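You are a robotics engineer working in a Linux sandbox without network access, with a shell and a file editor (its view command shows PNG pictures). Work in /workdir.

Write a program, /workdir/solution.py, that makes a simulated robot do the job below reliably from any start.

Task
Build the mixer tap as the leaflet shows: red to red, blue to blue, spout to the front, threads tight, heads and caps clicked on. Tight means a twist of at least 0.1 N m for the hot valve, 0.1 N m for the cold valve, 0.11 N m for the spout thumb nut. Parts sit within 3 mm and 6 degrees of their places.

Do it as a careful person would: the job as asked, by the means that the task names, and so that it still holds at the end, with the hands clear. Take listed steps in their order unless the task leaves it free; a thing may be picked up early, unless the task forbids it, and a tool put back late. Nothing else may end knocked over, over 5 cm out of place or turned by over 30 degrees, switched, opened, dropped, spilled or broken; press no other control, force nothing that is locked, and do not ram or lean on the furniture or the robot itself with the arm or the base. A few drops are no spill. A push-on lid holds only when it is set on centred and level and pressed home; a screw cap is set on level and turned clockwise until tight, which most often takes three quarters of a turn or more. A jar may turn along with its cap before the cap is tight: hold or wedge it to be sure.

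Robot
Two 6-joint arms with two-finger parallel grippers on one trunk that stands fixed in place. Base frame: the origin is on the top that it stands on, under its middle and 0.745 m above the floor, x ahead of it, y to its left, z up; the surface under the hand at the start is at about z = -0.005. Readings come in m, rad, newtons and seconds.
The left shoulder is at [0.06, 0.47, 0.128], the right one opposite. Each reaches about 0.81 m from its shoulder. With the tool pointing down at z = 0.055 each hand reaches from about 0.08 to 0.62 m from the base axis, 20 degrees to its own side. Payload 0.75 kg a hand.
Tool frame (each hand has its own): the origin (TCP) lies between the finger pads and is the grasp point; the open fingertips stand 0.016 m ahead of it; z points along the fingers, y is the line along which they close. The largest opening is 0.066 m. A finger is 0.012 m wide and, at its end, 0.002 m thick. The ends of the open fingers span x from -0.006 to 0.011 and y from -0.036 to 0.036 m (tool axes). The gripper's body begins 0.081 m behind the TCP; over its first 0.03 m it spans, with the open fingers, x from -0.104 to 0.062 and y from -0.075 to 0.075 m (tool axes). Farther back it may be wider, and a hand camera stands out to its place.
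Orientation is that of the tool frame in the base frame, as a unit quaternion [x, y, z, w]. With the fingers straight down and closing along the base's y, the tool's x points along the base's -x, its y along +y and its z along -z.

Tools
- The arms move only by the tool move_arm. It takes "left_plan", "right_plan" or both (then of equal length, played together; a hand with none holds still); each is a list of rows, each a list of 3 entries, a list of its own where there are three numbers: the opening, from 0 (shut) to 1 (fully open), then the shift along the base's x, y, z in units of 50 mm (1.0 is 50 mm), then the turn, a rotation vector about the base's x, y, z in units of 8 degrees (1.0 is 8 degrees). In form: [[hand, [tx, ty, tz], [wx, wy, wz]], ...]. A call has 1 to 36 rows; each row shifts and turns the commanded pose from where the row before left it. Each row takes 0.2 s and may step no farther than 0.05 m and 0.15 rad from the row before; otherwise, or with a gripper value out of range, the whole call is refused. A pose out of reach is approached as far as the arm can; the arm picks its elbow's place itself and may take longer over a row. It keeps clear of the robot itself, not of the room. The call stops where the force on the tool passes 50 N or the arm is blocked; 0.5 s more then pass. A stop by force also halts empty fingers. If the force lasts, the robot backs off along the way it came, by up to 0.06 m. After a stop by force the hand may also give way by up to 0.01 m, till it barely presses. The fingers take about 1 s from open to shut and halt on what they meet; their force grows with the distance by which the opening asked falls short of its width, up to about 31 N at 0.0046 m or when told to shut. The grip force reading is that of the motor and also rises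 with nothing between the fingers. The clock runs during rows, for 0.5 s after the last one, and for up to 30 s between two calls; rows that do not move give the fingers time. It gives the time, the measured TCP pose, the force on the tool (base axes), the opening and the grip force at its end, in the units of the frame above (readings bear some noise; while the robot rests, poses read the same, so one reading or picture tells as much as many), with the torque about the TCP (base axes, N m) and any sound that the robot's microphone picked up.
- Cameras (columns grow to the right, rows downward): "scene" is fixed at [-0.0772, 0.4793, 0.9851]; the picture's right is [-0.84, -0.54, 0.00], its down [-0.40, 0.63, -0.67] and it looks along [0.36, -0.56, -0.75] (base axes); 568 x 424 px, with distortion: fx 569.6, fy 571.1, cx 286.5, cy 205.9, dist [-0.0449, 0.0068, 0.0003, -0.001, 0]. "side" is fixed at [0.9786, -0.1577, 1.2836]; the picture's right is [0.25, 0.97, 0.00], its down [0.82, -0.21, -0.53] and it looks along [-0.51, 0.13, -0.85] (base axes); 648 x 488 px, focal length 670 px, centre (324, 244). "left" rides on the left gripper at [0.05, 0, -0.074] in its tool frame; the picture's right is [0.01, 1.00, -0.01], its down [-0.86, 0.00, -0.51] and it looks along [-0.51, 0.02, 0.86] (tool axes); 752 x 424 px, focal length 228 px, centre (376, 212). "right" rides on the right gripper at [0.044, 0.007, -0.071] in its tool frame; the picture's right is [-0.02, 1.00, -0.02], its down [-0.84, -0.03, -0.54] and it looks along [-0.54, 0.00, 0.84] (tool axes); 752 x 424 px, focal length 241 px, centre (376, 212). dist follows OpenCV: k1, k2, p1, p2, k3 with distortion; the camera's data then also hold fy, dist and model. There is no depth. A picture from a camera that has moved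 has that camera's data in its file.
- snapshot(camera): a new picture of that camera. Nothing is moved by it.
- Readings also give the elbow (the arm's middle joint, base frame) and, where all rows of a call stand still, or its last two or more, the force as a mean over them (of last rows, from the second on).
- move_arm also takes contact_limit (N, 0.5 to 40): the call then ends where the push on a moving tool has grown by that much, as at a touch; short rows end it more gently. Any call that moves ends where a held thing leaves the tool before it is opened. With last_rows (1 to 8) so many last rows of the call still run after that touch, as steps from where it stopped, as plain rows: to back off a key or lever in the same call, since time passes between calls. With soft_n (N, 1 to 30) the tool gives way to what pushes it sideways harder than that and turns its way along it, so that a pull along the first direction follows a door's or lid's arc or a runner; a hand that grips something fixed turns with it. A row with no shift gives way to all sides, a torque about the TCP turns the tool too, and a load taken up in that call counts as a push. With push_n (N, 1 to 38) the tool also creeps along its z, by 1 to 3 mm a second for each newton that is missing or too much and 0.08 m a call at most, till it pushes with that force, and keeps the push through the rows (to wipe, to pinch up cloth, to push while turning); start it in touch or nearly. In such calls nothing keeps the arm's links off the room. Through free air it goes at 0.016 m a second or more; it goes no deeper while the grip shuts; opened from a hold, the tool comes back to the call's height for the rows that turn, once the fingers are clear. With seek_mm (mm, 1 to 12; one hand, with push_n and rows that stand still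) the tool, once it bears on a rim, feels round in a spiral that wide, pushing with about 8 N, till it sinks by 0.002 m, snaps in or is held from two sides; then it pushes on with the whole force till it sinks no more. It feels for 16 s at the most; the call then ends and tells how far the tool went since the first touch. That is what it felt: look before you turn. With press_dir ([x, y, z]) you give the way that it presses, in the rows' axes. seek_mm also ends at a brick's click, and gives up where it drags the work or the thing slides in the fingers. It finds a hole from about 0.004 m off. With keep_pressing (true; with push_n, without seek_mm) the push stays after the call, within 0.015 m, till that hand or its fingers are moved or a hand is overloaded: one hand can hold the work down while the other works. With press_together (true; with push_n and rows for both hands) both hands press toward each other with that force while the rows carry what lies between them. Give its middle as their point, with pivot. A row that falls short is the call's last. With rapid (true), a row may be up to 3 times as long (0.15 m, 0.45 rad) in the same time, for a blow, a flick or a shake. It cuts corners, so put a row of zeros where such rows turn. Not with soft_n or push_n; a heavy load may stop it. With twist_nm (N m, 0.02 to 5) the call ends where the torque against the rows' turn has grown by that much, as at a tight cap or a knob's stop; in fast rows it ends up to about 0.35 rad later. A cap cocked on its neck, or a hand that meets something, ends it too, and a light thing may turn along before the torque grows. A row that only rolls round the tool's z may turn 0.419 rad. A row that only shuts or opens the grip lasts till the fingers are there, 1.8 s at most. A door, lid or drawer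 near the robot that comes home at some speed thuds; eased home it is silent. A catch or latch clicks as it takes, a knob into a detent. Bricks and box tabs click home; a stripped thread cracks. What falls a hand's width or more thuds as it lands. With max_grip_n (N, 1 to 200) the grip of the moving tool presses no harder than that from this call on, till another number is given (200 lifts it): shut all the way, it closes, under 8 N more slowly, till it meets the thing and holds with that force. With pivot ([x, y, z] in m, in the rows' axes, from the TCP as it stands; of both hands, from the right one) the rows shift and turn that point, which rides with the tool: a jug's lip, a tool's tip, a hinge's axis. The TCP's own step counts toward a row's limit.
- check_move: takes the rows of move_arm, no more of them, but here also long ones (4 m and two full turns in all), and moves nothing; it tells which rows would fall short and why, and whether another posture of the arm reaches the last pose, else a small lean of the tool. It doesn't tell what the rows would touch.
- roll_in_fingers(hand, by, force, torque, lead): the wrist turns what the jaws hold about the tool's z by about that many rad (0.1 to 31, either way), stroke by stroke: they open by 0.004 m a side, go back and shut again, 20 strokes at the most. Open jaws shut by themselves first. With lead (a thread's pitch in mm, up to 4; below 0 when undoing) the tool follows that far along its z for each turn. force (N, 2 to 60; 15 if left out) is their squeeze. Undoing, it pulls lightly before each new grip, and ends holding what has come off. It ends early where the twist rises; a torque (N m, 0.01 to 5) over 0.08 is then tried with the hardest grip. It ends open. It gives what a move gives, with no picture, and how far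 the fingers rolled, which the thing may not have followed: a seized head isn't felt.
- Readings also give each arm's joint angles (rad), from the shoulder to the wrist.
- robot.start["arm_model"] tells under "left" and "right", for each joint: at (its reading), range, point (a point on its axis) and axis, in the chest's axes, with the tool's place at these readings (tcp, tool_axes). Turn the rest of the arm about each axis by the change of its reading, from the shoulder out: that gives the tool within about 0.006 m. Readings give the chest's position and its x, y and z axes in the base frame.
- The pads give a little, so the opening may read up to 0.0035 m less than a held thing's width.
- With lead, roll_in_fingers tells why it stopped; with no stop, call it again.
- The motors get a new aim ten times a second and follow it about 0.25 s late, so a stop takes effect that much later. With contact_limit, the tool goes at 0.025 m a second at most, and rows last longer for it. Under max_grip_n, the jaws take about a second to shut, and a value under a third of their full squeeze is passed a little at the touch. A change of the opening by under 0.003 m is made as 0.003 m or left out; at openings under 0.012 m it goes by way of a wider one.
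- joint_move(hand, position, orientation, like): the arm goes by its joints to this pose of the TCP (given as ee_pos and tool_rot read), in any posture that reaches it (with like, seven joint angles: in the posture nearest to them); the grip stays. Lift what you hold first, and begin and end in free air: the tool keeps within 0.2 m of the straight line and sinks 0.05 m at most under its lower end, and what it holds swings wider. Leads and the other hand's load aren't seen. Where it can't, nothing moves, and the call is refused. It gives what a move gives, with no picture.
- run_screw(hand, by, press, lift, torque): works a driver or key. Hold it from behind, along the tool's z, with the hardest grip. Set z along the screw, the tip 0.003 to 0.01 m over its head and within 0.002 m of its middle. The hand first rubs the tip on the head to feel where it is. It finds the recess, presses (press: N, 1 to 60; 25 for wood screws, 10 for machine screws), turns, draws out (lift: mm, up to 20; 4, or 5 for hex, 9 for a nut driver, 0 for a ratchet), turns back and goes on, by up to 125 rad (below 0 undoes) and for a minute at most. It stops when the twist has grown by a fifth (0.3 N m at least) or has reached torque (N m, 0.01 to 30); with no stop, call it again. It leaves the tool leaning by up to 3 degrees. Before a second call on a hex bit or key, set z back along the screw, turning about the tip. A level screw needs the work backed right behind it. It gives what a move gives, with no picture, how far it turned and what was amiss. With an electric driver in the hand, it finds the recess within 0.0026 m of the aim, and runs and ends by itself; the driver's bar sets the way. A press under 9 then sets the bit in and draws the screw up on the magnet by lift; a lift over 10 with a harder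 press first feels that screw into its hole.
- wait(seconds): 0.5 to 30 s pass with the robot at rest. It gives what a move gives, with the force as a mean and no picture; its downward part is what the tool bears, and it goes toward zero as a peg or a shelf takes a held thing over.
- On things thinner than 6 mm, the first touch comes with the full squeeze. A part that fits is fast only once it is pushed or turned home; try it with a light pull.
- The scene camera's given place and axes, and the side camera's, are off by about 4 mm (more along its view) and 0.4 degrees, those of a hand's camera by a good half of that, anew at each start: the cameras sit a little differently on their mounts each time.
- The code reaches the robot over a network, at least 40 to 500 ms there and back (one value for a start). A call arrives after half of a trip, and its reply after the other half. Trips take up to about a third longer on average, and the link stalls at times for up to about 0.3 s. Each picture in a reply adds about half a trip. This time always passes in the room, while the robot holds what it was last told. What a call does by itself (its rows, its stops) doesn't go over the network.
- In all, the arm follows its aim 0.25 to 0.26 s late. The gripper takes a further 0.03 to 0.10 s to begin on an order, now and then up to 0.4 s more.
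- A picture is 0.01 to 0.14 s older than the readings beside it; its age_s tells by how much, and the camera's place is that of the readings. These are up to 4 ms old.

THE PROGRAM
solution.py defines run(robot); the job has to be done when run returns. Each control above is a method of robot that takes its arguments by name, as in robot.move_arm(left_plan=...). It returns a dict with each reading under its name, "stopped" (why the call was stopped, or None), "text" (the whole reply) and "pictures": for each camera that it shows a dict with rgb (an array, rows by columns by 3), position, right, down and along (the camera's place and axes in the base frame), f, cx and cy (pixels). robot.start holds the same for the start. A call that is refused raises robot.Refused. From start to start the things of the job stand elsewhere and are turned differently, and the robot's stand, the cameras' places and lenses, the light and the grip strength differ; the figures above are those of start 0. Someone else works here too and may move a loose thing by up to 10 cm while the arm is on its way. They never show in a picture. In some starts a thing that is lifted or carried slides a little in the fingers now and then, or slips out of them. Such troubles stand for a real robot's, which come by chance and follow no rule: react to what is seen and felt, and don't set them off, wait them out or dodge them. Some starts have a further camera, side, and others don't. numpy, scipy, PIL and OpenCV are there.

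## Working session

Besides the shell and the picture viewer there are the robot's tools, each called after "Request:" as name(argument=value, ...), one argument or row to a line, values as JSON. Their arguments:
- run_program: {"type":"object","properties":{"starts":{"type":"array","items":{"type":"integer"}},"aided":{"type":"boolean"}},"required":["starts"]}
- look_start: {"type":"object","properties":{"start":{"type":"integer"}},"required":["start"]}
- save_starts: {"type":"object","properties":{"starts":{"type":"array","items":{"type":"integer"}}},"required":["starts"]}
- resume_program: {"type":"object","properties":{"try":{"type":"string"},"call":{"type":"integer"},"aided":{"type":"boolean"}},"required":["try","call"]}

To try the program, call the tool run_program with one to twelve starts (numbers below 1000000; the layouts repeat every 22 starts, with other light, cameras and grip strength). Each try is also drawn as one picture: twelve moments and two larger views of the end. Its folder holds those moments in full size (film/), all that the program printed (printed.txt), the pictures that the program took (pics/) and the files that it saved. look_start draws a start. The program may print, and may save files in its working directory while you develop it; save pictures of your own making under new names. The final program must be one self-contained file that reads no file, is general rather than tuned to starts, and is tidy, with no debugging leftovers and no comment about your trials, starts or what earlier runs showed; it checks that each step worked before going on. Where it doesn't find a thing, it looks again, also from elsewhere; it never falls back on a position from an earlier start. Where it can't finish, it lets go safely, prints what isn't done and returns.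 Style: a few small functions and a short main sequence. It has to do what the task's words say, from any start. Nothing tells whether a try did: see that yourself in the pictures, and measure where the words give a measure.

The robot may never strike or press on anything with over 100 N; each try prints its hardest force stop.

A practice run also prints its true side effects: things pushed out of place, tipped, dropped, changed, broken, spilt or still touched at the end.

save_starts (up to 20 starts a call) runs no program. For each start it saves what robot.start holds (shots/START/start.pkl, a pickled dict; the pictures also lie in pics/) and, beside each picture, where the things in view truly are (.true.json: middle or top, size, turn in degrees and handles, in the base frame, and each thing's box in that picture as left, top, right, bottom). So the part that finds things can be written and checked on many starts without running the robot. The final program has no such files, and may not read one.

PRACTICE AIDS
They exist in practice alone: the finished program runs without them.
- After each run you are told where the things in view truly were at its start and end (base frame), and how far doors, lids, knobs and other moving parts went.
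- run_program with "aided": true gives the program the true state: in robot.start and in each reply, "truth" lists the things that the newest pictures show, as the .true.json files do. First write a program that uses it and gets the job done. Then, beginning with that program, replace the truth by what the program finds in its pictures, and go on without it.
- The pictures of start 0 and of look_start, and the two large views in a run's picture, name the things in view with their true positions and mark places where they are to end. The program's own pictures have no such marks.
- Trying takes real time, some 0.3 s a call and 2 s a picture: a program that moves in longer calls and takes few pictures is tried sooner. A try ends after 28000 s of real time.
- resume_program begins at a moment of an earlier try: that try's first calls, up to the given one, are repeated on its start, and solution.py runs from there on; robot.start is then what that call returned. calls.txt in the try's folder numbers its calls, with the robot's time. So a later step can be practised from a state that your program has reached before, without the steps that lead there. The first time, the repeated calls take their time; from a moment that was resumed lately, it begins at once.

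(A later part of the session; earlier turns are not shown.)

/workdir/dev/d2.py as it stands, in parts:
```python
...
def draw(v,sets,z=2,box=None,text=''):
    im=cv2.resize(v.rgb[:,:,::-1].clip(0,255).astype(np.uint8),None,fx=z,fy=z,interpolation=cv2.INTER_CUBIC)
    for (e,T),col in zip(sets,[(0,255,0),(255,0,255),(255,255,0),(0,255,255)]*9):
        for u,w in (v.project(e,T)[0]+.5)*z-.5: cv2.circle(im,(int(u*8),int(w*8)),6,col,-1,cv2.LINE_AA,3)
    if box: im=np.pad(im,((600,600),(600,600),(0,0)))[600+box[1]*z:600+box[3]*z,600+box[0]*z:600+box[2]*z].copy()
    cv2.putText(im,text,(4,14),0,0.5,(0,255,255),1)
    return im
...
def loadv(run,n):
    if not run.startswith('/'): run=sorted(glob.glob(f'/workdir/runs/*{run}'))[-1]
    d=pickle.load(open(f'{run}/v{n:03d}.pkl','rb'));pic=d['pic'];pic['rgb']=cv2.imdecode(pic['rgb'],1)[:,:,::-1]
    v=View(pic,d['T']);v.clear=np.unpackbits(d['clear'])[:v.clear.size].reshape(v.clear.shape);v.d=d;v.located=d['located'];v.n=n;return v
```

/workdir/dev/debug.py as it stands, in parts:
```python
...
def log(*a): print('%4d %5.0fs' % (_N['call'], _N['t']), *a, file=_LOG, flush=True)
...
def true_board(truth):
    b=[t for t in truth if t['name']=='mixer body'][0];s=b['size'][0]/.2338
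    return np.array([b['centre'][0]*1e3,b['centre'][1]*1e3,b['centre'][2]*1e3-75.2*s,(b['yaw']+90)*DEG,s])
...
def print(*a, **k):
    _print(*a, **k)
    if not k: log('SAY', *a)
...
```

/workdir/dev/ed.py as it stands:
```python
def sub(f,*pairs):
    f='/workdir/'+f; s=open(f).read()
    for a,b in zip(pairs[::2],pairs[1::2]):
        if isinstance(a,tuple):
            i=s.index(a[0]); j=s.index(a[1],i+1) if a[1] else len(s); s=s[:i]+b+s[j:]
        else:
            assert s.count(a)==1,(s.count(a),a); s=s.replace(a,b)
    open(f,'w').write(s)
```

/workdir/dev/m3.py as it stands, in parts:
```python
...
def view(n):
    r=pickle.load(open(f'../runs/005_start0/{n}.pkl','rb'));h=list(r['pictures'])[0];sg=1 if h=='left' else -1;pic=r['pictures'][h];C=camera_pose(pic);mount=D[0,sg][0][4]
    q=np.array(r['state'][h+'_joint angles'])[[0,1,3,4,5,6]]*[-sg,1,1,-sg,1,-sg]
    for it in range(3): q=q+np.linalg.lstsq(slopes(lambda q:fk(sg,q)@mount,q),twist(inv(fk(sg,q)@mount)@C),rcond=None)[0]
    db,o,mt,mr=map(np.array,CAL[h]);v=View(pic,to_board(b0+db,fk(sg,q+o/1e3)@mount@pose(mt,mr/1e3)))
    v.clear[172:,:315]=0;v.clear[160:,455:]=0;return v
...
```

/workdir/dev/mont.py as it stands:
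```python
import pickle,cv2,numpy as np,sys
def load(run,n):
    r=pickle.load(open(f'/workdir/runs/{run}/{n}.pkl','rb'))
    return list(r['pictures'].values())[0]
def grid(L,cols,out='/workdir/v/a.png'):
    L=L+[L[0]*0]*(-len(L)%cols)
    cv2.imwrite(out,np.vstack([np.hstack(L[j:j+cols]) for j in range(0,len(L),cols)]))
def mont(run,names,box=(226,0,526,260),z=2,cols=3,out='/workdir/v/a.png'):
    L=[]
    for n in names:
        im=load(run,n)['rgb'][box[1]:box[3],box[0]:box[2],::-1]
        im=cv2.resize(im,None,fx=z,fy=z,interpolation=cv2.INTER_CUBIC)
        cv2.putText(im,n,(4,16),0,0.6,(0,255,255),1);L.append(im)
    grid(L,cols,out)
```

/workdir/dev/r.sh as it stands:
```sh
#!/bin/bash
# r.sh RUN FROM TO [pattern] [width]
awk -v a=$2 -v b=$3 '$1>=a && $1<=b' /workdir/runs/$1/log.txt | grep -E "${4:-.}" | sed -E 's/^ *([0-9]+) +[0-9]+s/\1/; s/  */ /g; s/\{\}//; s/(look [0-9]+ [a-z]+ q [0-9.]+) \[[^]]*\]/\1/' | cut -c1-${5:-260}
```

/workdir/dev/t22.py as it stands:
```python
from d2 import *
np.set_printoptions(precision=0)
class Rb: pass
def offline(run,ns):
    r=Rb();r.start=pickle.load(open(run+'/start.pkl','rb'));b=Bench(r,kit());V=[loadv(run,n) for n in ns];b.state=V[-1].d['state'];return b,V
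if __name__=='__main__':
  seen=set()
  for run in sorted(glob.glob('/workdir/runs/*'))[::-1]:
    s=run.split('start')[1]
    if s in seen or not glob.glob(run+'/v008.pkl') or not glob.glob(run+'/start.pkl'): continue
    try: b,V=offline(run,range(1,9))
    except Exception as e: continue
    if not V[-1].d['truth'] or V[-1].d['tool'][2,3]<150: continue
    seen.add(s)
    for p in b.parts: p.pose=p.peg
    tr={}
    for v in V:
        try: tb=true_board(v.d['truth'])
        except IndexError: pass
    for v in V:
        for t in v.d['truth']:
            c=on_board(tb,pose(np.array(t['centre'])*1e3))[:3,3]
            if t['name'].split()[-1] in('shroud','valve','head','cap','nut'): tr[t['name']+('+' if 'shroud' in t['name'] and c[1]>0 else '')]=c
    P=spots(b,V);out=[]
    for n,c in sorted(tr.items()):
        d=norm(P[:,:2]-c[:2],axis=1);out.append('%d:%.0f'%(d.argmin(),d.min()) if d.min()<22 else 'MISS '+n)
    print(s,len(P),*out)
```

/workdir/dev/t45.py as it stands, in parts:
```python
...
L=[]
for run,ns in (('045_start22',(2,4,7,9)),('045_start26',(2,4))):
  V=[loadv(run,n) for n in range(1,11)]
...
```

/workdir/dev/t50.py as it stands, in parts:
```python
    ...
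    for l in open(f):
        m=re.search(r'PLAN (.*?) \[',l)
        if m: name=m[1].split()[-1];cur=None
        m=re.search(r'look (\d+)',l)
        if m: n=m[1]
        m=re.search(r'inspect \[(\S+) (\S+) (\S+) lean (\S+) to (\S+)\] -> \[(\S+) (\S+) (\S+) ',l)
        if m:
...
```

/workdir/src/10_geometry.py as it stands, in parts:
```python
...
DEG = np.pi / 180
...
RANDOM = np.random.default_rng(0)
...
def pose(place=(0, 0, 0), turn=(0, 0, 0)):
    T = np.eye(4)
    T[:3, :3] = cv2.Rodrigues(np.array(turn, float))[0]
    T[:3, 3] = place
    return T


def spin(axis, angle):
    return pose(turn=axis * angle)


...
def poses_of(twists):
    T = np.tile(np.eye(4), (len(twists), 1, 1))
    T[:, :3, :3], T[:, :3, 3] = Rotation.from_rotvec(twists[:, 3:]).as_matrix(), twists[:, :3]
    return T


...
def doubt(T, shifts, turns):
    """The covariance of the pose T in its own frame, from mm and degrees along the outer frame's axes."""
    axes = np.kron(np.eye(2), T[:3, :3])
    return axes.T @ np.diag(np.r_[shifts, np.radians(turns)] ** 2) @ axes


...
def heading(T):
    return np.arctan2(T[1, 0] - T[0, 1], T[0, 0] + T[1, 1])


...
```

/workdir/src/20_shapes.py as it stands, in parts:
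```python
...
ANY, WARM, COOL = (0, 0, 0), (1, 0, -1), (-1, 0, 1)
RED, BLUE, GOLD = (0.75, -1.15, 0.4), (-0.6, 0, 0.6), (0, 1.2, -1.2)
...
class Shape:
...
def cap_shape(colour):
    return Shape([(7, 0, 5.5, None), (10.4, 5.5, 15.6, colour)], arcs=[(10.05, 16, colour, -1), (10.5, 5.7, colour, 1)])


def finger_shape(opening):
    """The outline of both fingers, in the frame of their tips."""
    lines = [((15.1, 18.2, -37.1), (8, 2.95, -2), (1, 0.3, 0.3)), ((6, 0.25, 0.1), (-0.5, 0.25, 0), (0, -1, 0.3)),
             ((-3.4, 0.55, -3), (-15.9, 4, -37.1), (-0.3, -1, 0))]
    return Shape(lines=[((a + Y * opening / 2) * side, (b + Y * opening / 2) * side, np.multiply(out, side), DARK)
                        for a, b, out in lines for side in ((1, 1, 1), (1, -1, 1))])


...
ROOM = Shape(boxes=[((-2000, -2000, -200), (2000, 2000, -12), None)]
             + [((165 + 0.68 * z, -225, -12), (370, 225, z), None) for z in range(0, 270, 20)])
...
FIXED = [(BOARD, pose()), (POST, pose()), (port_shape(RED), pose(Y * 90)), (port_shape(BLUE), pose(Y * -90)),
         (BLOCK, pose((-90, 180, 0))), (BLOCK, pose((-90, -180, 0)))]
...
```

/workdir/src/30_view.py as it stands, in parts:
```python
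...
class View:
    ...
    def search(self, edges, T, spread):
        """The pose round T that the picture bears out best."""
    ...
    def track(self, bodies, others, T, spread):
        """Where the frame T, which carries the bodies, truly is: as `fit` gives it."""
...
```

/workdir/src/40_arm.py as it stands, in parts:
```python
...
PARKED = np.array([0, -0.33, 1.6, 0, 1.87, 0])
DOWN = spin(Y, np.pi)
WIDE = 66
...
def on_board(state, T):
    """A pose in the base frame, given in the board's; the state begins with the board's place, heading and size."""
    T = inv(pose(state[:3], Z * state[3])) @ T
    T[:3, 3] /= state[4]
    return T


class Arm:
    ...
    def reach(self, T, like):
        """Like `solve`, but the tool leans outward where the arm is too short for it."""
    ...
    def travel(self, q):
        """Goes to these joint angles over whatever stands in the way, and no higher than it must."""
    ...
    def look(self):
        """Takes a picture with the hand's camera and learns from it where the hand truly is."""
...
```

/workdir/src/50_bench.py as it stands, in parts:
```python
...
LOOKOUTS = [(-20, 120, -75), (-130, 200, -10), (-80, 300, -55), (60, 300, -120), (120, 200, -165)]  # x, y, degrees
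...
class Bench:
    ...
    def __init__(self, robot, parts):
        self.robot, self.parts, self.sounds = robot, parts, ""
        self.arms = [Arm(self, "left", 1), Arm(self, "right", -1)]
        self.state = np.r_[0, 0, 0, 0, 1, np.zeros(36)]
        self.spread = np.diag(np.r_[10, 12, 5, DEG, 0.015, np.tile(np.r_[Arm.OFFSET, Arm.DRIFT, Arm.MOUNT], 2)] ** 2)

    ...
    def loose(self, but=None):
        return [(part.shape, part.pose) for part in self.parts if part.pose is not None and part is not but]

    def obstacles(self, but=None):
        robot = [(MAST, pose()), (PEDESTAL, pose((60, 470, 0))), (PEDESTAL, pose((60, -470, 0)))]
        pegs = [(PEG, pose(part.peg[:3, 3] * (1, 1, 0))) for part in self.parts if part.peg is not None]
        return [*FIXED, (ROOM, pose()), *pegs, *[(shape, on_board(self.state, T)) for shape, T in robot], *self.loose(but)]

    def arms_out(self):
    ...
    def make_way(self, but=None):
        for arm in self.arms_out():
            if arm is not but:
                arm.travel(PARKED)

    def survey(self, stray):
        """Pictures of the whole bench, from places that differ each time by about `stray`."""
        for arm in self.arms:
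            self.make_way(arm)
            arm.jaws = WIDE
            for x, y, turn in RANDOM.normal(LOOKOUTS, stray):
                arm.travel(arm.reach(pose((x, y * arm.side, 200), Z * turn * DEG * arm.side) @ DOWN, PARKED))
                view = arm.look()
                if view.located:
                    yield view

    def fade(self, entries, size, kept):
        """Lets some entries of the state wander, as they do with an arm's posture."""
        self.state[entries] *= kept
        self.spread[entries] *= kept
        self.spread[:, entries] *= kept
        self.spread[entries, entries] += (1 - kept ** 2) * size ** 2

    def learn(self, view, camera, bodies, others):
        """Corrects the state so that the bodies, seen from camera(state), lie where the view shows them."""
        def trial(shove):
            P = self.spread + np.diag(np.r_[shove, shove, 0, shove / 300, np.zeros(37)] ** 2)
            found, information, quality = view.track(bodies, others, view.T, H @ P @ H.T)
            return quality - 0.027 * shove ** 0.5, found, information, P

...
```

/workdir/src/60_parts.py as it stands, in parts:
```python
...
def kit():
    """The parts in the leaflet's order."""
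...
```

```bash
cd /workdir/dev && cat > t51.py <<'E'
from d2 import *
import re
C=[]
for f in sorted(glob.glob('/workdir/runs/04[345]*/log.txt')):
    name=None
    for l in open(f):
        m=re.search(r'PLAN (.*?) \[',l)
        if m: name=m[1];first=None;seat='150.0' in l
        m=re.search(r'look (\d+)',l)
        if m: n=int(m[1])
        m=re.search(r'inspect \[(\S+) (\S+) (\S+) lean (\S+) to (\S+)\] -> \[(\S+) (\S+) (\S+) ',l)
        if m and name.endswith('cap'):
            v=list(map(float,m.groups()));first=first or v;last=(f[:-8],n,8+(name[0]=='c'),v[3]*np.cos(np.radians(v[4])),v[7]-first[2])
        if '  sink' in l and name and name.endswith('cap') and seat: C.append((*last,float(l.split()[-1])));seat=False
for run,n,i,tilt,dz,s in sorted(C,key=lambda c:c[3]):
    v=loadv(run,n);T=v.d['poses'][i];col=(RED,BLUE)[i-8];out=[]
    for arcs in (((10.05,16),(10.5,5.7)),((10.3,15.7),(10.5,5.7)),((10.45,15.5),(10.5,5.7)),((10.5,15.3),(10.5,5.7))):
        S=replace(cap_shape(col),arcs=[(*arcs[0],col,-1),(*arcs[1],col,1)])
        f,_,q=v.track([(S,T)],[],T@pose(Z*11),doubt(T,(3,3,3),(.3,.3,.3)));f=f@pose(-Z*11)
        out.append('%4.1f %4.1f q%.2f'%(dz+(f-T)[2,3],s+(f-T)[2,3],q))
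    print(run[-11:],n,'%3.0f'%tilt,' | '.join(out))
E
python t51.py
```

```text
045_start25 139 -21  1.6  2.0 q0.82 | -0.2  0.2 q0.73 | -0.8 -0.4 q0.74 | -1.1 -0.7 q0.78
045_start25 124 -21  1.7  2.9 q0.81 |  0.8  2.0 q0.87 | -0.1  1.1 q0.85 | -0.2  1.0 q0.87
044_start19 105 -20  0.0  2.3 q0.67 | -0.6  1.7 q0.67 | -0.8  1.5 q0.70 | -0.8  1.5 q0.66
045_start27 159 -10  1.0  2.0 q0.76 |  0.7  1.7 q0.72 |  0.2  1.2 q0.75 |  0.6  1.6 q0.75
044_start16 104 -10  0.0  0.9 q0.85 | -0.5  0.4 q0.83 | -0.5  0.4 q0.80 | -0.4  0.5 q0.83
044_start13 119 -10  1.3  0.9 q0.80 |  1.1  0.7 q0.80 |  0.9  0.5 q0.77 |  1.2  0.8 q0.77
044_start19 121 -10  0.7  0.8 q0.68 |  0.4  0.5 q0.70 |  0.5  0.6 q0.67 |  0.7  0.8 q0.70
043_start16 124  -9 -1.0  2.6 q0.83 | -1.3  2.3 q0.81 | -1.5  2.1 q0.79 | -1.4  2.2 q0.81
043_start13 111  -9  0.7  3.0 q0.83 |  0.4  2.7 q0.85 |  0.1  2.4 q0.88 |  0.3  2.6 q0.89
044_start19 113  -1 -6.8  0.7 q0.90 | -7.0  0.5 q0.87 | -7.0  0.5 q0.85 | -7.0  0.5 q0.88
045_start26 124  -1  0.2  1.0 q0.75 | -0.4  0.4 q0.78 | -0.7  0.1 q0.82 | -0.6  0.2 q0.82
045_start27 167  -1 -0.3  0.9 q0.76 | -0.0  1.2 q0.74 | -0.3  0.9 q0.74 | -0.1  1.1 q0.76
/044_start8 128  -1  0.3  1.1 q0.89 | -0.0  0.8 q0.86 | -0.2  0.6 q0.81 |  0.0  0.8 q0.82
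044_start13 111  -1 -0.0  0.2 q0.72 |  0.2  0.4 q0.63 |  0.0  0.2 q0.69 |  0.0  0.2 q0.67
043_start13 103  -0 -0.6  0.1 q0.83 | -0.5  0.2 q0.77 | -0.4  0.3 q0.85 | -0.2  0.5 q0.76
044_start11 126  -0  0.1 -0.2 q0.85 | -0.1 -0.4 q0.84 | -0.2 -0.5 q0.84 | -0.0 -0.3 q0.84
045_start26 116  -0 -0.9  0.2 q0.81 | -0.9  0.2 q0.79 | -1.0  0.1 q0.81 | -0.7  0.4 q0.82
045_start25 160  -0 -0.5 -0.1 q0.89 | -0.8 -0.4 q0.89 | -0.9 -0.5 q0.86 | -0.8 -0.4 q0.89
044_start16 112  -0 -0.6  0.2 q0.81 | -0.6  0.2 q0.81 | -0.7  0.1 q0.79 | -0.4  0.4 q0.82
045_start24 105   0  0.6  1.4 q0.60 |  0.4  1.2 q0.63 |  0.3  1.1 q0.64 |  0.7  1.5 q0.66
043_start11 121   0 -0.7 -0.3 q0.89 | -1.0 -0.6 q0.90 | -1.0 -0.6 q0.89 | -0.7 -0.3 q0.91
044_start11 118   0  0.3  0.9 q0.85 |  0.2  0.8 q0.86 |  0.0  0.6 q0.87 |  0.3  0.9 q0.88
045_start24 113   0  0.1  0.3 q0.89 |  0.1  0.3 q0.85 |  0.1  0.3 q0.89 |  0.3  0.5 q0.89
043_start14 142   0  0.6  1.2 q0.85 |  0.2  0.8 q0.85 |  0.2  0.8 q0.85 |  0.3  0.9 q0.83
043_start11 129   0 -0.4  0.7 q0.80 | -0.7  0.4 q0.78 | -0.6  0.5 q0.78 | -0.4  0.7 q0.78
043_start12 167   1 -0.9  0.4 q0.77 | -1.2  0.1 q0.82 | -1.5 -0.2 q0.82 | -1.1  0.2 q0.79
043_start16 137   1  0.0  0.6 q0.81 | -0.4  0.2 q0.81 | -0.4  0.2 q0.83 | -0.0  0.6 q0.81
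043_start14 134   5 -0.9  1.4 q0.78 | -1.0  1.3 q0.83 | -0.9  1.4 q0.74 | -0.7  1.6 q0.77
043_start12 159  10 -0.8  0.1 q0.80 | -0.8  0.1 q0.80 | -0.8  0.1 q0.80 | -0.5  0.4 q0.82
/044_start8 120  11 -1.5 -0.5 q0.83 | -1.3 -0.3 q0.78 | -1.2 -0.2 q0.77 | -0.8  0.2 q0.77
045_start25 152  12 -3.3 -0.4 q0.92 | -3.4 -0.5 q0.92 | -3.3 -0.4 q0.91 | -3.1 -0.2 q0.91
```

```bash
cd /workdir/runs && for r in 04[45]*; do awk -v r=$r '/PLAN/{n=$4" "$5} /  sink/{s=$(NF-2)" "$(NF-1)" "$NF} /FEEL/{print r,$1,n,"sink",s,$4,$5,$6,$7,$8,$9}' $r/log.txt; done | head -40
```

```text
044_start11 330 hot valve sink -1.0 0.0 7.5 False 32 [ 2.5 -0.1 -1.4]
044_start11 895 hot head sink -0.5 1.4 10.6 True 2 [ 0.3 -0.2 -2.9]
044_start13 780 hot head sink -2.4 -0.0 14.7 False 32 [5.2 0.4 1.8] 
044_start19 813 hot head sink -0.2 0.8 12.7 True 1 [ 0.2 -0.7 -2.6]
044_start19 820 hot head sink -0.5 1.1 11.9 True 4 [ 0. -0.2 -2.1]
044_start19 967 hot cap sink 0.1 -0.8 3.3 False 32 [1.4 0.3 0.4] 
044_start19 986 hot cap sink -0.7 -1.6 4.3 True 1 [ 0.7 1.1 -3.2]
044_start19 995 hot cap sink -0.5 -1.6 4.1 True 1 [ 0.7 0.9 -3.2]
044_start19 1212 spout [100.0 sink 0.5 -1.4 37.9 True 28 [-3.7 0.4 -2.8] 
044_start19 1232 spout [100.0 sink 1.0 0.5 25.1 True 15 [ 0.4 0.2 -2.3]
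044_start19 1238 spout [100.0 sink 0.9 0.5 11.3 True 1 [-0.5 0.1 -2. ]
044_start8 932 hot head sink -0.6 -0.9 11.3 False 32 [ 1. 0.7 -0.
044_start8 963 hot head sink -0.3 -1.4 11.0 True 12 [ 0.2 0.5 -2.2]
044_start8 969 hot head sink -1.4 -0.2 11.6 True 3 [ 1.1 0.9 -2.2]
044_start8 1040 cold head sink 0.1 0.7 11.6 True 1 [ 0.2 -0.6 -3.
044_start8 1266 spout [100.0 sink -1.7 -2.8 39.1 True 1 [-0.6 1.6 -4.6] 
044_start8 1279 spout [100.0 sink 0.8 0.8 13.1 True 5 [ 0.2 0.2 -4.
045_start25 944 cold head sink -0.6 -0.4 16.4 True 20 [-1.5 -1. -4.3] 
045_start25 1031 hot cap sink 0.1 0.5 3.9 False 32 [ 1. -0.2 -0.
045_start25 1081 hot cap sink 0.2 0.7 3.5 False 32 [1. 0.5 0.2] 
045_start25 1130 hot cap sink -0.3 0.1 3.4 False 32 [2.1 0.2 0.2] 
045_start25 1234 hot cap sink 0.7 0.1 5.2 False 32 [ 0.7 0.6 -0.1]
045_start25 1290 hot cap sink 0.6 0.6 5.3 False 32 [ 0.6 0.4 -0.2]
045_start25 1337 hot cap sink 0.1 0.1 5.0 False 32 [1.3 0.5 0.3] 
045_start26 516 cold valve sink 0.8 0.0 7.2 True 2 [ 0.2 -0.3 -5.9]
045_start27 1322 spout [100.0 sink 1.1 1.2 39.5 True 21 [-4.2 -1.8 -4.2] 
045_start27 1351 spout [100.0 sink 0.4 0.0 25.3 True 25 [-0.2 0.5 -2.3] 
045_start27 1370 spout [100.0 sink 0.8 0.5 22.8 True 17 [ 0.2 -0.2 -3.1]
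045_start27 1389 spout [100.0 sink 0.4 0.2 19.6 True 17 [-0.2 -0.3 -3.7] 
045_start27 1407 spout [100.0 sink 0.4 0.4 15.7 True 16 [-0.2 -0.5 -2.6] 
045_start27 1425 spout [100.0 sink 0.2 0.5 11.2 True 16 [ 0.1 -0.3 -2.7]
```

```bash
cd /workdir/dev && cat > e1.py <<'E'
from ed import sub
sub('src/20_shapes.py',
'arcs=[(10.05, 16, colour, -1)','arcs=[(10.45, 15.5, colour, -1)',
'def finger_shape(opening):','''def leaflet_shape(size):
    """The leaflet's stand, in the frame of its sloping face; it is not sized with the kit."""
    return Shape(boxes=[(np.divide((0, -210, -160), size), np.divide((323, 210, 0), size), ANY)])


def finger_shape(opening):''',
('ROOM = ','MAST = '),'TABLE = Shape(boxes=[((-2000, -2000, -200), (2000, 2000, -12), None)])\n')
sub('src/50_bench.py',
'''        self.state = np.r_[0, 0, 0, 0, 1''','''        self.leaflet = pose((170, 0, -12), -Y * 55 * DEG)
        self.state = np.r_[0, 0, 0, 0, 1''',
'''        return [*FIXED, (ROOM, pose()), *pegs, *[(shape, on_board(self.state, T)) for shape, T in robot], *self.loose(but)]
''','''        room = [(TABLE, pose()), (leaflet_shape(self.state[4]), self.leaflet)]
        return [*FIXED, *room, *pegs, *[(shape, on_board(self.state, T)) for shape, T in robot], *self.loose(but)]
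''',
('    def survey(','    def fade('),'''    def survey(self, stray):
        """Pictures of the whole bench, from places that differ each time by about `stray`."""
        views = []
        for arm in self.arms:
            self.make_way(arm)
            arm.jaws = WIDE
            for x, y, turn in RANDOM.normal(LOOKOUTS, stray):
                arm.travel(arm.reach(pose((x, y * arm.side, 200), Z * turn * DEG * arm.side) @ DOWN, PARKED))
                views.append(arm.look())
        views = [view for view in views if view.located]
        self.find_leaflet(views)
        return views

    def find_leaflet(self, views):
        best = self.leaflet[None]
        for share in (1, 0.5, 0.2, 0.08):
            steps = poses_of(RANDOM.normal(0, (20, 50, 0, 0, 0, 0.1), (3000, 6)) * share)
            poses = np.insert(steps @ best[RANDOM.integers(len(best), size=3000)], 1500, best[0], 0)
            edges = [view.edges([(leaflet_shape(self.state[4]), best[0])], FIXED, best[0], 12) for view in views]
            scores = sum(view.scores(some, poses, 2) * len(some) for view, some in zip(views, edges) if len(some))
            best = poses[np.argsort(-scores)[:20]]
        self.leaflet = best[0]

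''')
E
python e1.py; cat > t52.py <<'E'
from t22 import *
seen=set()
for run in sorted(glob.glob('/workdir/runs/*'))[::-1]:
    s=run.split('start')[1]
    if s in seen or not glob.glob(run+'/v010.pkl') or not glob.glob(run+'/start.pkl'): continue
    try: b,V=offline(run,range(1,11))
    except Exception as e: continue
    if not V[-1].d['truth'] or V[7].d['tool'][2,3]<150: continue
    V=[v for v in V if v.d['tool'][2,3]>150];seen.add(s)
    t=[t for v in V for t in v.d['truth'] if t['name']=='mixer tap leaflet'][0]
    for v in V:
        try: tb=true_board(v.d['truth'])
        except IndexError: pass
    T=on_board(tb,pose(np.array(t['centre'])*1e3-Z*132.5,Z*(t['yaw']+90)*DEG)@pose(-X*96.5));t0=time.time()
    b.find_leaflet(V);L=b.leaflet@spin(Y,55*DEG);print(s,len(V),T[:2,3],'%.1f'%(heading(T)/DEG),'err',(L-T)[:2,3],'%.1f'%((heading(L)-heading(T))/DEG),'%.1fs'%(time.time()-t0))
E
python t52.py
```

```text
27 10 [166.  37.] -0.0 err [-23.  -3.] 0.8 0.8s
26 10 [180.  51.] -1.0 err [3. 2.] -0.4 0.6s
25 10 [181. -28.] -1.0 err [-0. -1.] 1.6 0.6s
24 10 [166. -16.] 1.0 err [-22.  -0.] -1.0 0.7s
22 10 [173.  -1.] -1.0 err [-4. -1.] -0.0 0.7s
20 10 [161. -44.] -1.0 err [-21.   0.] 0.9 0.7s
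8 10 [167.  -7.] -0.0 err [-5.  2.] -0.8 0.7s
19 10 [172.  36.] 1.0 err [-5. -2.] 0.0 0.7s
16 10 [162. -59.] -3.0 err [-21.   2.] 0.6 0.7s
13 10 [187.  11.] 0.0 err [-6. -1.] -0.2 0.7s
11 10 [155.   7.] -2.0 err [-19.   1.] 0.9 0.6s
14 10 [155.   7.] 0.0 err [-19.   0.] 0.2 0.7s
12 10 [169. -37.] 1.0 err [-29.   3.] -0.9 0.6s
17 8 [165.  39.] 0.0 err [-22.   0.] -1.2 0.6s
15 8 [162. -45.] -0.0 err [-23.  -2.] 0.4 0.5s
1 8 [157. -36.] 0.0 err [-19.   3.] -0.1 0.5s
9 8 [176.  58.] -2.0 err [-6.  3.] 1.0 0.5s
10 8 [174.  77.] 0.0 err [-2.  2.] 0.0 0.6s
4 8 [180.  51.] -1.0 err [-5.  1.] -0.3 0.5s
2 8 [166. -16.] 1.0 err [-5.  0.] -0.5 0.6s
5 8 [166.  37.] -0.0 err [-4. -3.] 0.5 0.6s
0 8 [173.  -1.] -1.0 err [-4.  0.] -1.0 0.5s
3 8 [181. -28.] -1.0 err [-7.  2.] -0.3 0.6s
6 8 [173.   2.] 0.0 err [-8.  1.] -0.2 0.6s
7 8 [154. -24.] -1.0 err [-17.  -1.] 0.2 0.6s
18 7 [160. -38.] -1.0 err [-20.   1.] -0.1 0.5s
```

```bash
cd /workdir/dev && cat > t53.py <<'E'
from t22 import *
L=[]
for run,ns in (('045_start27',(1,4,9)),('045_start22',(1,4,9))):
  b,V=offline('/workdir/runs/'+run,range(1,11));b.find_leaflet(V)
  for n in ns: v=V[n-1];L.append(draw(v,[(v.edges([(leaflet_shape(b.state[4]),b.leaflet)],[],pose(),8),pose())],1,None,str(n)))
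grid(L,2)
E
python t53.py
```

```text
(no output)
```

View /workdir/v/a.png

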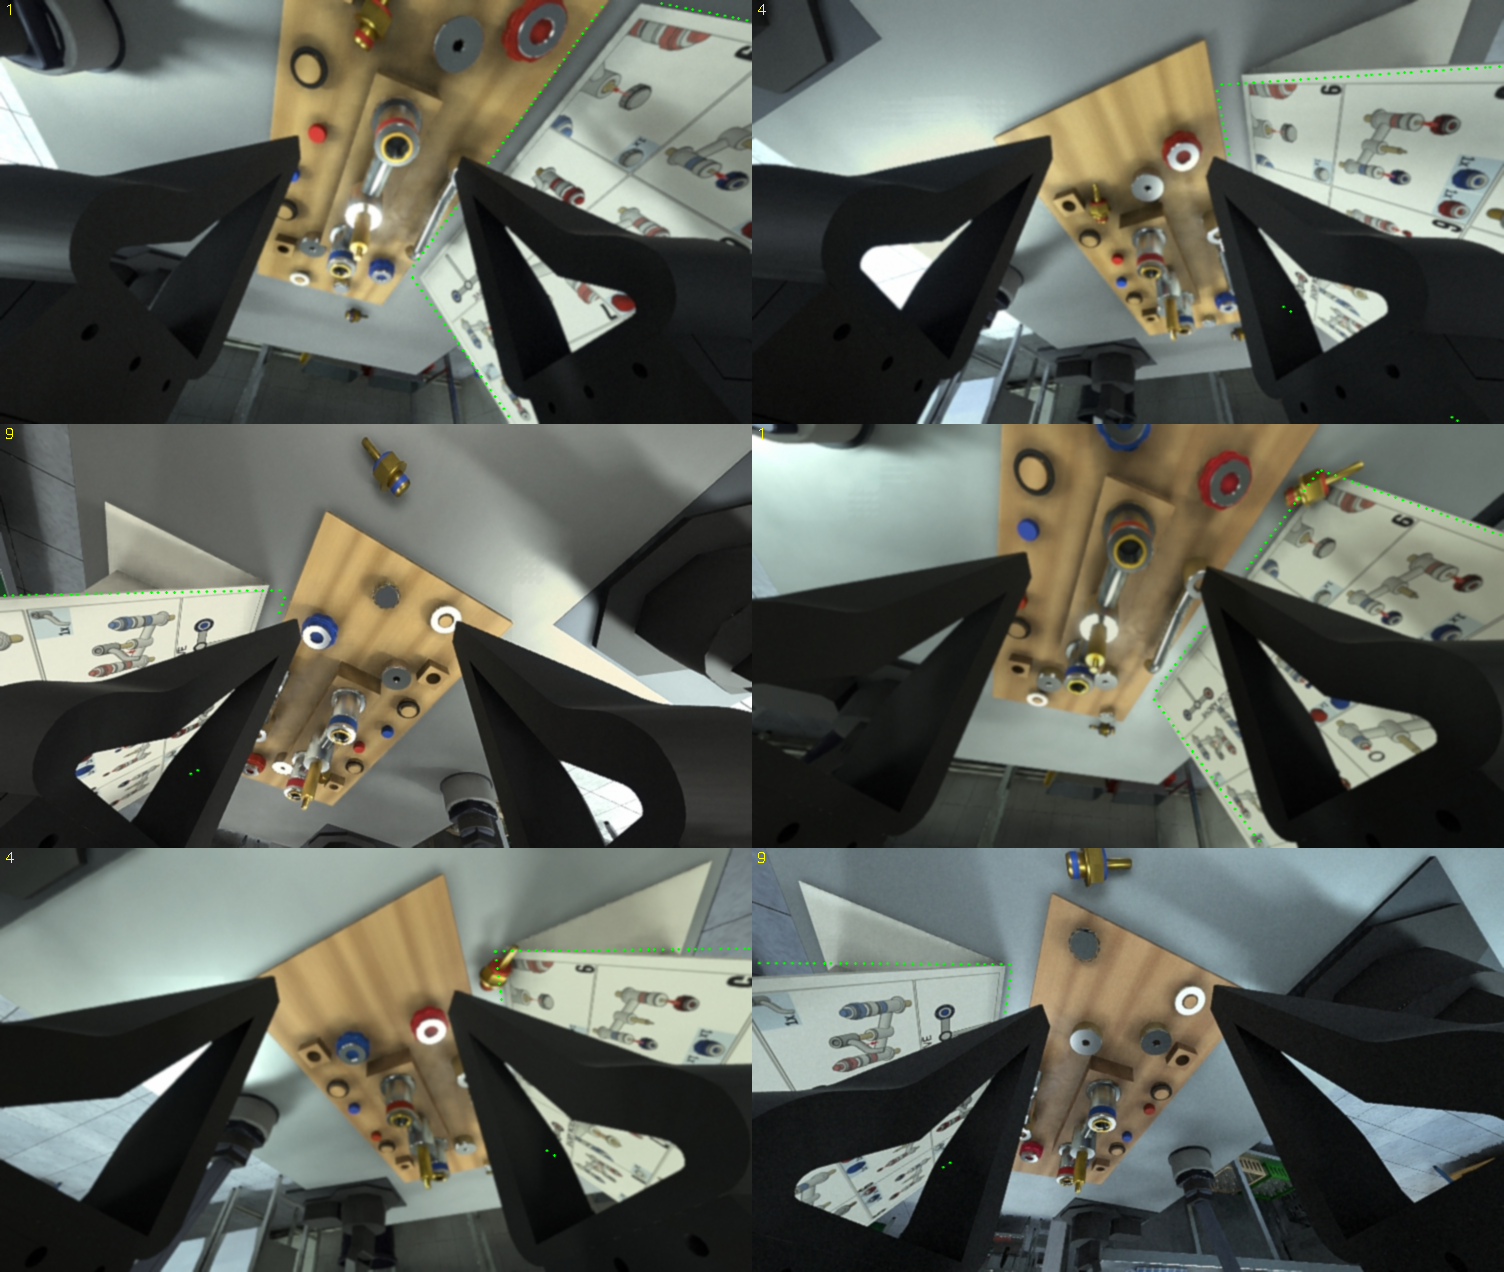

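```bash
cd /workdir/dev && sed -i 's/np.divide((323, 210, 0), size), ANY)/np.divide((323, 210, 0), size), LIGHT)/' ../src/20_shapes.py && python t52.py | awk '{printf "%s; ", $0}' | sed -E 's/ +/ /g; s/[0-9]+ \[[^]]*\] [-0-9.]+ err//g; s/ [0-9.]+s;/;/g'
```

```text
27  [ 2. -1.] 0.1; 26  [7. 2.] -0.2; 25  [ 7. -1.] -0.1; 24  [ 2. -2.] -0.8; 22  [ 6. -2.] 0.7; 20  [ 3. -3.] -0.1; 8  [-26. -0.] 1.1; 19  [-33. 3.] -1.6; 16  [ 2. -2.] 0.6; 13  [ 9. -2.] -0.0; 11  [-19. 0.] 0.9; 14  [ 6. -0.] 0.1; 12  [ 3. -3.] 0.2; 17  [-20. 0.] -1.2; 15  [-23. -1.] 0.1; 1  [-21. 2.] 0.5; 9  [-42. -4.] 3.6; 10  [-2. 1.] -0.1; 4  [5. 0.] 0.6; 2  [ 5. -1.] -0.9; 5  [-29. 1.] -0.0; 0  [ 7. -2.] 0.1; 3  [7. 1.] -0.3; 6  [-37. -0.] 0.4; 7  [-21. 1.] -0.3; 18  [-20. 1.] 0.1; 
```

```bash
cd /workdir/dev && for c in 'WARM' '(0.6, 0, 0)' '(1, 0, -0.5)'; do sed -i -E "s/np.divide\(\(323, 210, 0\), size\), .*\)\]\)/np.divide((323, 210, 0), size), $c)])/" ../src/20_shapes.py; echo $c; python t52.py | awk '{printf "%s; ", $0}' | sed -E 's/ +/ /g; s/[0-9]+ \[[^]]*\] [-0-9.]+ err//g; s/ [0-9.]+s;/;/g'; echo; done
```

```text
WARM
27  [ 2. -1.] 0.3; 26  [2. 1.] -0.4; 25  [2. 0.] 0.3; 24  [ 1. -4.] -0.7; 22  [-0. -2.] 1.1; 20  [ 1. -2.] 0.4; 8  [-1. 1.] 0.6; 19  [ 1. -2.] -0.1; 16  [ 1. -1.] 0.5; 13  [ 1. -2.] 0.3; 11  [-1. 1.] 0.7; 14  [2. 1.] -0.1; 12  [ 2. -2.] 0.3; 17  [ 1. -1.] -0.3; 15  [1. 3.] -0.0; 1  [-1. 1.] 1.0; 9  [-1. 1.] 1.0; 10  [-2. 0.] 0.0; 4  [ 2. -1.] -0.3; 2  [ 0. -1.] -0.3; 5  [ 0. -3.] 0.6; 0  [-1. -2.] 1.1; 3  [1. 0.] 0.8; 6  [0. 3.] -0.3; 7  [ 3. -3.] 0.3; 18  [ 3. -0.] -0.2; 
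(0.6, 0, 0)
27  [2. 0.] 0.2; 26  [7. 2.] -0.2; 25  [ 8. -1.] 0.1; 24  [ 2. -2.] -0.8; 22  [ 6. -2.] 0.7; 20  [ 3. -3.] -0.0; 8  [-25. -1.] 1.7; 19  [ 6. -0.] 0.0; 16  [ 1. -2.] 0.4; 13  [ 9. -1.] 0.1; 11  [-19. 1.] 0.8; 14  [ 6. -1.] 0.4; 12  [ 3. -2.] 0.1; 17  [3. 2.] -0.0; 15  [ 4. -2.] -0.8; 1  [-19. 2.] 0.4; 9  [6. 2.] 1.1; 10  [-2. 1.] -0.2; 4  [5. 1.] 0.1; 2  [5. 0.] -0.8; 5  [-30. 1.] 0.3; 0  [ 7. -2.] -0.1; 3  [7. 1.] -0.5; 6  [6. 2.] -0.5; 7  [-20. -0.] 0.0; 18  [ 4. -2.] 0.1; 
(1, 0, -0.5)
27  [2. 0.] 0.3; 26  [3. 1.] -0.3; 25  [7. 1.] -0.2; 24  [ 2. -2.] -0.6; 22  [ 6. -1.] -0.1; 20  [ 2. -3.] 0.1; 8  [6. 2.] 0.3; 19  [ 7. -0.] -0.2; 16  [ 1. -2.] 0.9; 13  [ 8. -1.] -0.2; 11  [5. 1.] 0.7; 14  [ 5. -0.] 0.3; 12  [ 2. -1.] 0.2; 17  [3. 2.] -0.1; 15  [4. 2.] -0.7; 1  [4. 1.] -0.3; 9  [5. 3.] 1.0; 10  [-1. 2.] -0.2; 4  [4. 1.] -0.1; 2  [ 5. -1.] -1.4; 5  [ 6. -4.] 0.7; 0  [ 4. -2.] -0.2; 3  [6. 1.] -0.9; 6  [3. 1.] 0.3; 7  [-21. 0.] -0.1; 18  [ 4. -2.] 0.1; 
```

```bash
cd /workdir/dev && sed -i -E "s/np.divide\(\(323, 210, 0\), size\), .*\)\]\)/np.divide((323, 210, 0), size), WARM)])/" ../src/20_shapes.py; cat t39.py; ls ../runs | awk -F_ '{printf "%s_%s ", $1, substr($2,6)}'
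```

```text
# offline stock-taking on recorded first surveys
from t22 import *
seen=set();old=identify;S={}
def identify(b,p,P,*a):
    r=old(b,p,P,*a);S.setdefault(p.name,[]).append('%.2f'%r[0]+('' if r[1] is None else '(%d:%.0f)'%min(enumerate(norm(P[:,:2]-apply(r[1],Z*p.hold)[:2],axis=1)),key=itemgetter(1))));return r
import d2;d2.identify=identify
for run in sorted(glob.glob('/workdir/runs/'+sys.argv[2]+'*'))[::-1][int(sys.argv[1])::2]:
    b,V=offline(run,range(1,11));t0=time.time();S.clear()
    for p in b.parts: p.pose=p.peg
    for v in V:
        try: tb=true_board(v.d['truth'])
        except IndexError: pass
    tr=[(t['name'],on_board(tb,pose(np.array(t['centre'])*1e3))[:3,3]) for v in V for t in v.d['truth']]
    sort_out(b,V);out=[]
    for p in b.parts:
        if p.peg is None:
            C=[c for n,c in tr if n.split()[-1]==p.name.split()[-1] and (not p.colour or n[:3]==p.name[:3])]
            out.append('/'.join(S[p.name]))
            if p.pose is None or not C: out.append('NONE '+p.name);continue
            m=apply(p.pose,Z*skin(p.shape)[:,2].max()/2);e=min(norm((m-c)[:2]) for c in C)
            if e>6: out.append('BAD %s %.0f'%(p.name,e))
    print(run[-11:],*out,'%.0fs'%(time.time()-t0))
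003_0 004_0 005_0 006_0 007_0 008_0 009_0 010_0 010_21 010_3 010_7 012_1 012_11 012_13 012_2 013_0 013_1 013_13 013_16 013_18 013_8 014_8 015_8 016_5 016_7 017_5 017_7 018_4 018_5 019_5 020_6 021_0 021_3 021_8 022_0 022_3 022_8 023_0 024_0 025_3 025_4 026_3 027_4 028_4 029_5 030_4 030_5 031_0 031_4 031_5 032_4 033_4 033_5 034_4 034_5 035_4 036_5 037_4 038_1 038_2 038_4 039_1 039_10 039_12 039_14 039_15 039_9 040_1 040_11 040_12 040_14 040_15 040_17 041_14 041_17 042_14 043_11 043_12 043_13 043_14 043_16 043_8 044_11 044_13 044_16 044_19 044_20 044_8 045_20 045_22 045_24 045_25 045_26 045_27 
```

```bash
cd /workdir/dev && sed -i 's/    sort_out(b,V);out=\[\]/    b.find_leaflet(V);sort_out(b,V);out=[]/' t39.py && (python t39.py 0 '04[45]' > /tmp/a0.txt & python t39.py 1 '04[45]' > /tmp/a1.txt; wait); cat /tmp/a0.txt /tmp/a1.txt | sed -E 's/\([0-9:]+\)//g'
```

```text
045_start27 0.45 0.59 0.81 0.67 0.69 0.68 0.87 0.88 0.62 39s
045_start25 0.62 0.58 0.75 0.71 0.74 0.64 0.89 0.86 0.66 43s
045_start22 0.55 0.63 0.72 0.68 0.72 0.72 0.91 0.84 0.53 44s
/044_start8 0.58 0.51 0.78 0.63 0.72 0.60 0.89 0.84 0.50 42s
044_start19 0.65 0.50 0.81 0.69 0.75 0.67 0.88 0.81 0.53 39s
044_start13 0.61 0.48 0.71 0.70 0.76 0.65 0.80 0.78 0.25/0.25 NONE thumb nut 45s
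045_start26 0.64 0.44 0.59 0.58 0.74 0.66 0.87 0.80 0.56 42s
045_start24 0.63 0.47 0.70 0.67 0.73 0.62 0.78 0.82 0.62 45s
045_start20 0.59 0.53 0.63 0.60 0.74 0.68 0.85 0.80 0.48 44s
044_start20 0.58 0.56 0.65 0.62 0.75 0.69 0.85 0.80 0.48 43s
044_start16 0.63 0.56 0.71 0.62 0.74 0.69 0.88 0.77 0.53 47s
044_start11 0.46 0.58 0.67 0.64 0.69 0.63 0.80 0.87 0.40/0.40 40s
```

```bash
cd /workdir/dev && grep -nE "PLAN hot head|SAY" ../runs/045_start20/log.txt | cut -c1-250 | head -8; N=$(grep -E "PLAN hot head" ../runs/045_start20/log.txt | head -1 | awk '{print $1}'); ./r.sh 045_start20 $N $((N+45)) "." 230 | head -40
```

```text
268: 700  1036s PLAN hot head [63.9 -193.2 -0.5 lean 0.0 to 114] cost 2.0 right hand [5.0 0.0 -5.0 lean 30.0 to 180] q [ 0.6  0.8  1.1 -0.2  1.8 -0.3] to [0.0 90.0 127.0 lean 0.0 to 0] 1.8s
309: 778  1157s SAY cold head: it left the fingers
323: 819  1210s SAY cold head: it is nowhere to be seen
337: 860  1272s SAY cold head: it is nowhere to be seen
351: 904  1336s SAY cold head: it is nowhere to be seen
365: 945  1399s SAY cold head: it is nowhere to be seen
379: 985  1461s SAY cold head: it is nowhere to be seen
393:1026  1524s SAY cold head: it is nowhere to be seen
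700 look 82 right q 0.75 tool [ 0.2 -89.3 145.4]
700 sight [0.6 -90.0 100.5 lean 1.1 to -135] -> [-0.4 -90.1 99.8 lean 0.4 to -37] q 0.72 cold shroud
700 TRUE cold shroud [ -0.9 -90.1 110.7] foot 99.6 tilt 0 yaw -30
700 DONE cold shroud
700 FINAL cold shroud [ -0.9 -90.1 110.7] foot 99.6 tilt 0 yaw -30
700 PLAN hot head [63.9 -193.2 -0.5 lean 0.0 to 114] cost 2.0 right hand [5.0 0.0 -5.0 lean 30.0 to 180] q [ 0.6 0.8 1.1 -0.2 1.8 -0.3] to [0.0 90.0 127.0 lean 0.0 to 0] 1.8s
704 look 83 right q 0.70 tool [ 75.1 -182.7 56.8]
704 sight [63.9 -193.2 -0.5 lean 0.0 to 114] -> [64.6 -193.0 -0.1 lean 0.0 to 0] q 0.81 hot head
706 look 84 right q 0.73 tool [ 62.9 -194.6 25.2]
706 sight [64.6 -193.0 -0.1 lean 0.0 to 0] -> [64.4 -193.2 0.1 lean 0.0 to 0] q 0.79 hot head
712 creep 1.5 -0.0 10.4 | -0.9 -0.6 6.1 | -0.8 -0.0 4.4 | 0.1 0.4 1.7 | 0.9 0.8 1.3 | 0.6 0.6 0.4
714 grip 0.0 {'max_grip_n': 200} -> 48.4 30.0 tool [ 63.9 -193.7 6.9] scale 1.038
716 look 85 right q 0.65 tool [ 62.6 -194.2 46.9]
716 inspect [4.1 0.0 -5.5 lean 30.0 to -180] -> [4.7 0.0 -5.9 lean 30.0 to -180] q 0.80 0.80 open 48.4 at [63.3 -193.4 39.5 lean 0.7 to 19]
718 REFUSED joint_move it found no way there; nothing moved
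721 look 86 right q 0.65 tool [ -1.4 91.4 183.8]
721 inspect [4.7 0.0 -5.9 lean 30.0 to -180] -> [4.7 -0.0 -5.9 lean 30.0 to -180] q 0.76 0.75 open 48.4 at [-1.2 90.3 176.3 lean 0.5 to 17]
723 creep -0.9 -0.2 3.9 | -0.5 -0.2 -0.2
724 look 87 right q 0.61 tool [ -0.7 91.2 157.7]
724 inspect [4.7 -0.0 -5.9 lean 30.0 to -180] -> [4.7 -0.0 -5.9 lean 30.0 to -180] q 0.61 0.76 open 48.4 at [-0.6 90.0 150.2 lean 0.5 to 27]
726 creep -0.6 0.0 5.2 | 0.2 -0.3 2.8 | 0.3 -0.3 -1.0
730 sink 0.3 -0.4 17.0 | 0.9 -0.5 12.8 | 1.0 -0.4 9.5 | 1.1 -0.4 9.0 | 1.0 0.1 8.1
732 grip 64.4  -> 64.4 0.1 tool [ 0.7 91. 142.6] scale 1.038
734 look 88 right q 0.69 tool [ 3.5 81.1 184. ]
734 sight [1.1 90.2 135.1 lean 0.2 to -88] -> [0.4 90.0 135.7 lean 0.5 to -25] q 0.82 hot head
734 TRUE hot head [ -0.1 90.2 151.9] foot 136.0 tilt 1 yaw 160
740 look 89 left q 0.79 tool [ -0.2 90.5 191.1]
742 look 90 left q 0.82 tool [ 0.6 89.4 167.9]
```

```bash
cd /workdir/dev && ./r.sh 045_start20 750 785 "." 230 | head -40; grep -h "PLAN" ../runs/04[345]*/log.txt | sed -E 's/.*PLAN (hot |cold |thumb )?([a-z]+) .*cost ([0-9.]+) .*/\2 \3/' | sort -k1,1 -k2,2n | awk '{a[$1]=a[$1]" "$2} END{for(k in a) print k,a[k]}'
```

```text
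756 ! move_arm ['heard: snap']
757 PRESS hot head 0.3 F 19 snap
757 DONE hot head
757 FINAL hot head [ -0.1 90.2 151.9] foot 136.0 tilt 0 yaw 160
757 PLAN cold head [80.5 153.6 -1.0 lean 0.0 to 38] cost 7.5 left hand [-14.0 0.0 -1.6 lean 50.0 to 0] q [-0.6 0.5 1.9 1.7 -0.5 -1.1] to [0.0 -90.0 127.0 lean 0.0 to 0] 1.2s
761 look 91 left q 0.73 tool [ 74.7 173.2 49.8]
761 sight [80.5 153.6 -1.0 lean 0.0 to 38] -> [79.8 156.4 0.9 lean 0.0 to 0] q 0.51 cold head
763 look 92 left q 0.74 tool [ 80.7 150.1 30.5]
763 sight [79.8 156.4 0.9 lean 0.0 to 0] -> [79.0 157.5 1.1 lean 0.0 to 0] q 0.56 cold head
769 creep 0.6 -0.0 8.4 | -0.1 0.0 4.9 | 0.4 0.3 2.2 | 0.4 1.2 0.1 | -1.9 1.4 -2.4 | -0.7 0.3 -1.9
771 grip 0.0 {'max_grip_n': 200} -> 48.7 29.8 tool [ 80. 150.4 10.8] scale 1.038
773 look 93 left q 0.71 tool [ 79.2 149.4 51.4]
773 inspect [-12.1 0.1 -0.9 lean 49.3 to -1] -> [-13.0 0.0 -0.8 lean 49.3 to -1] q 0.61 0.66 open 48.7 at [77.2 157.0 41.0 lean 0.0 to 78]
774 REFUSED joint_move it found no way there; nothing moved
775 ! move_arm ['stopped in row 14 (left hand): the held thing left the tool; the commanded pose is now the measured one']
778 inspect [-13.0 0.0 -0.8 lean 49.3 to -1] -> [-13.0 0.0 -0.8 lean 49.3 to -1] q 0.61 0.66 open 0.0 at [-1.6 -89.4 179.6 lean 0.3 to -4]
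778 TRUE cold head [ 76.2 153.4 57. ] foot 41.2 tilt 0 yaw 171
778 SAY cold head: it left the fingers
781 grip 16.0  -> 15.9 0.1 tool [ 2.6 -96.3 190.4] scale 1.038
785 look 94 left q 0.76 tool [ 0.1 138.2 198.7]
shroud  0.9 0.9 0.9 1.0 1.0 1.0 1.0 1.0 1.0 1.0 1.0 1.1 1.1 1.1 1.2 1.2 1.2 1.2 1.3 1.5 1.5 1.6 1.6 1.6 1.7 1.8 1.8 2.4 2.5 2.5 2.5
cap  1.2 1.2 1.3 1.3 1.3 1.3 1.3 1.3 1.4 1.4 1.4 1.4 1.4 1.4 1.4 1.5 1.5 1.5 1.6 1.6 1.8 1.9 2.1 2.1 2.1 2.3 2.3 2.3 2.4 2.6 2.6 2.7
nut  0.9 0.9 1.0 1.1 1.2 1.2 1.3 1.4 1.4 1.4 1.5 1.9 2.0 2.1 2.2 2.7 2.9 2.9 3.1 3.3 3.4 3.5 3.7 3.7 5.5 5.5 5.9 6.3 8.9 20.7
spout  1.0 1.0 1.2 1.2 1.6 1.7 1.9 1.9 2.0 2.2 2.3 2.3 2.5 2.6 2.7 3.4 3.7
bearing  0.7 0.7 0.7 0.7 0.7 0.8 0.8 0.8 1.0 1.0 1.1 1.1 1.1 1.2
seal  3.0 3.3 3.3 3.3 3.4 3.4 3.4 3.4 3.4 3.4 3.5 3.5 3.5 3.5 3.5 3.5 3.6 3.6 3.6 3.6 3.6 3.6 3.6 3.6 3.7 3.7 3.7 3.9 4.0 4.0 4.0 4.3 4.3 4.5 4.6 4.9 5.3 7.3 25.3
valve  1.1 1.3 1.4 1.5 2.0 2.2 2.2 2.7 2.9 3.0 3.2 3.2 3.2 3.2 3.4 3.4 3.6 3.6 4.1 4.2 4.2 4.3 4.3 4.5 4.5 4.5 4.6 4.8 4.9 4.9 5.5 5.5 5.5 5.7 5.8 5.8 6.2 7.8 9.4 10.5 13.8 20.0 28.1 29.7
head  0.6 0.7 0.7 0.8 0.8 0.8 0.8 0.9 1.0 1.0 1.1 1.1 1.1 1.1 1.1 1.1 1.2 1.3 1.3 1.4 1.6 1.8 1.9 2.0 2.0 2.1 2.3 2.3 2.3 2.4 2.7 2.7 3.0 3.6 7.5 7.7 8.3
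1328  2029s
1414  1965s
1667  2208s
1688  2262s
1709  2316s
1719  2356s
1738  2408s
1757  2460s
1776  2513s
```

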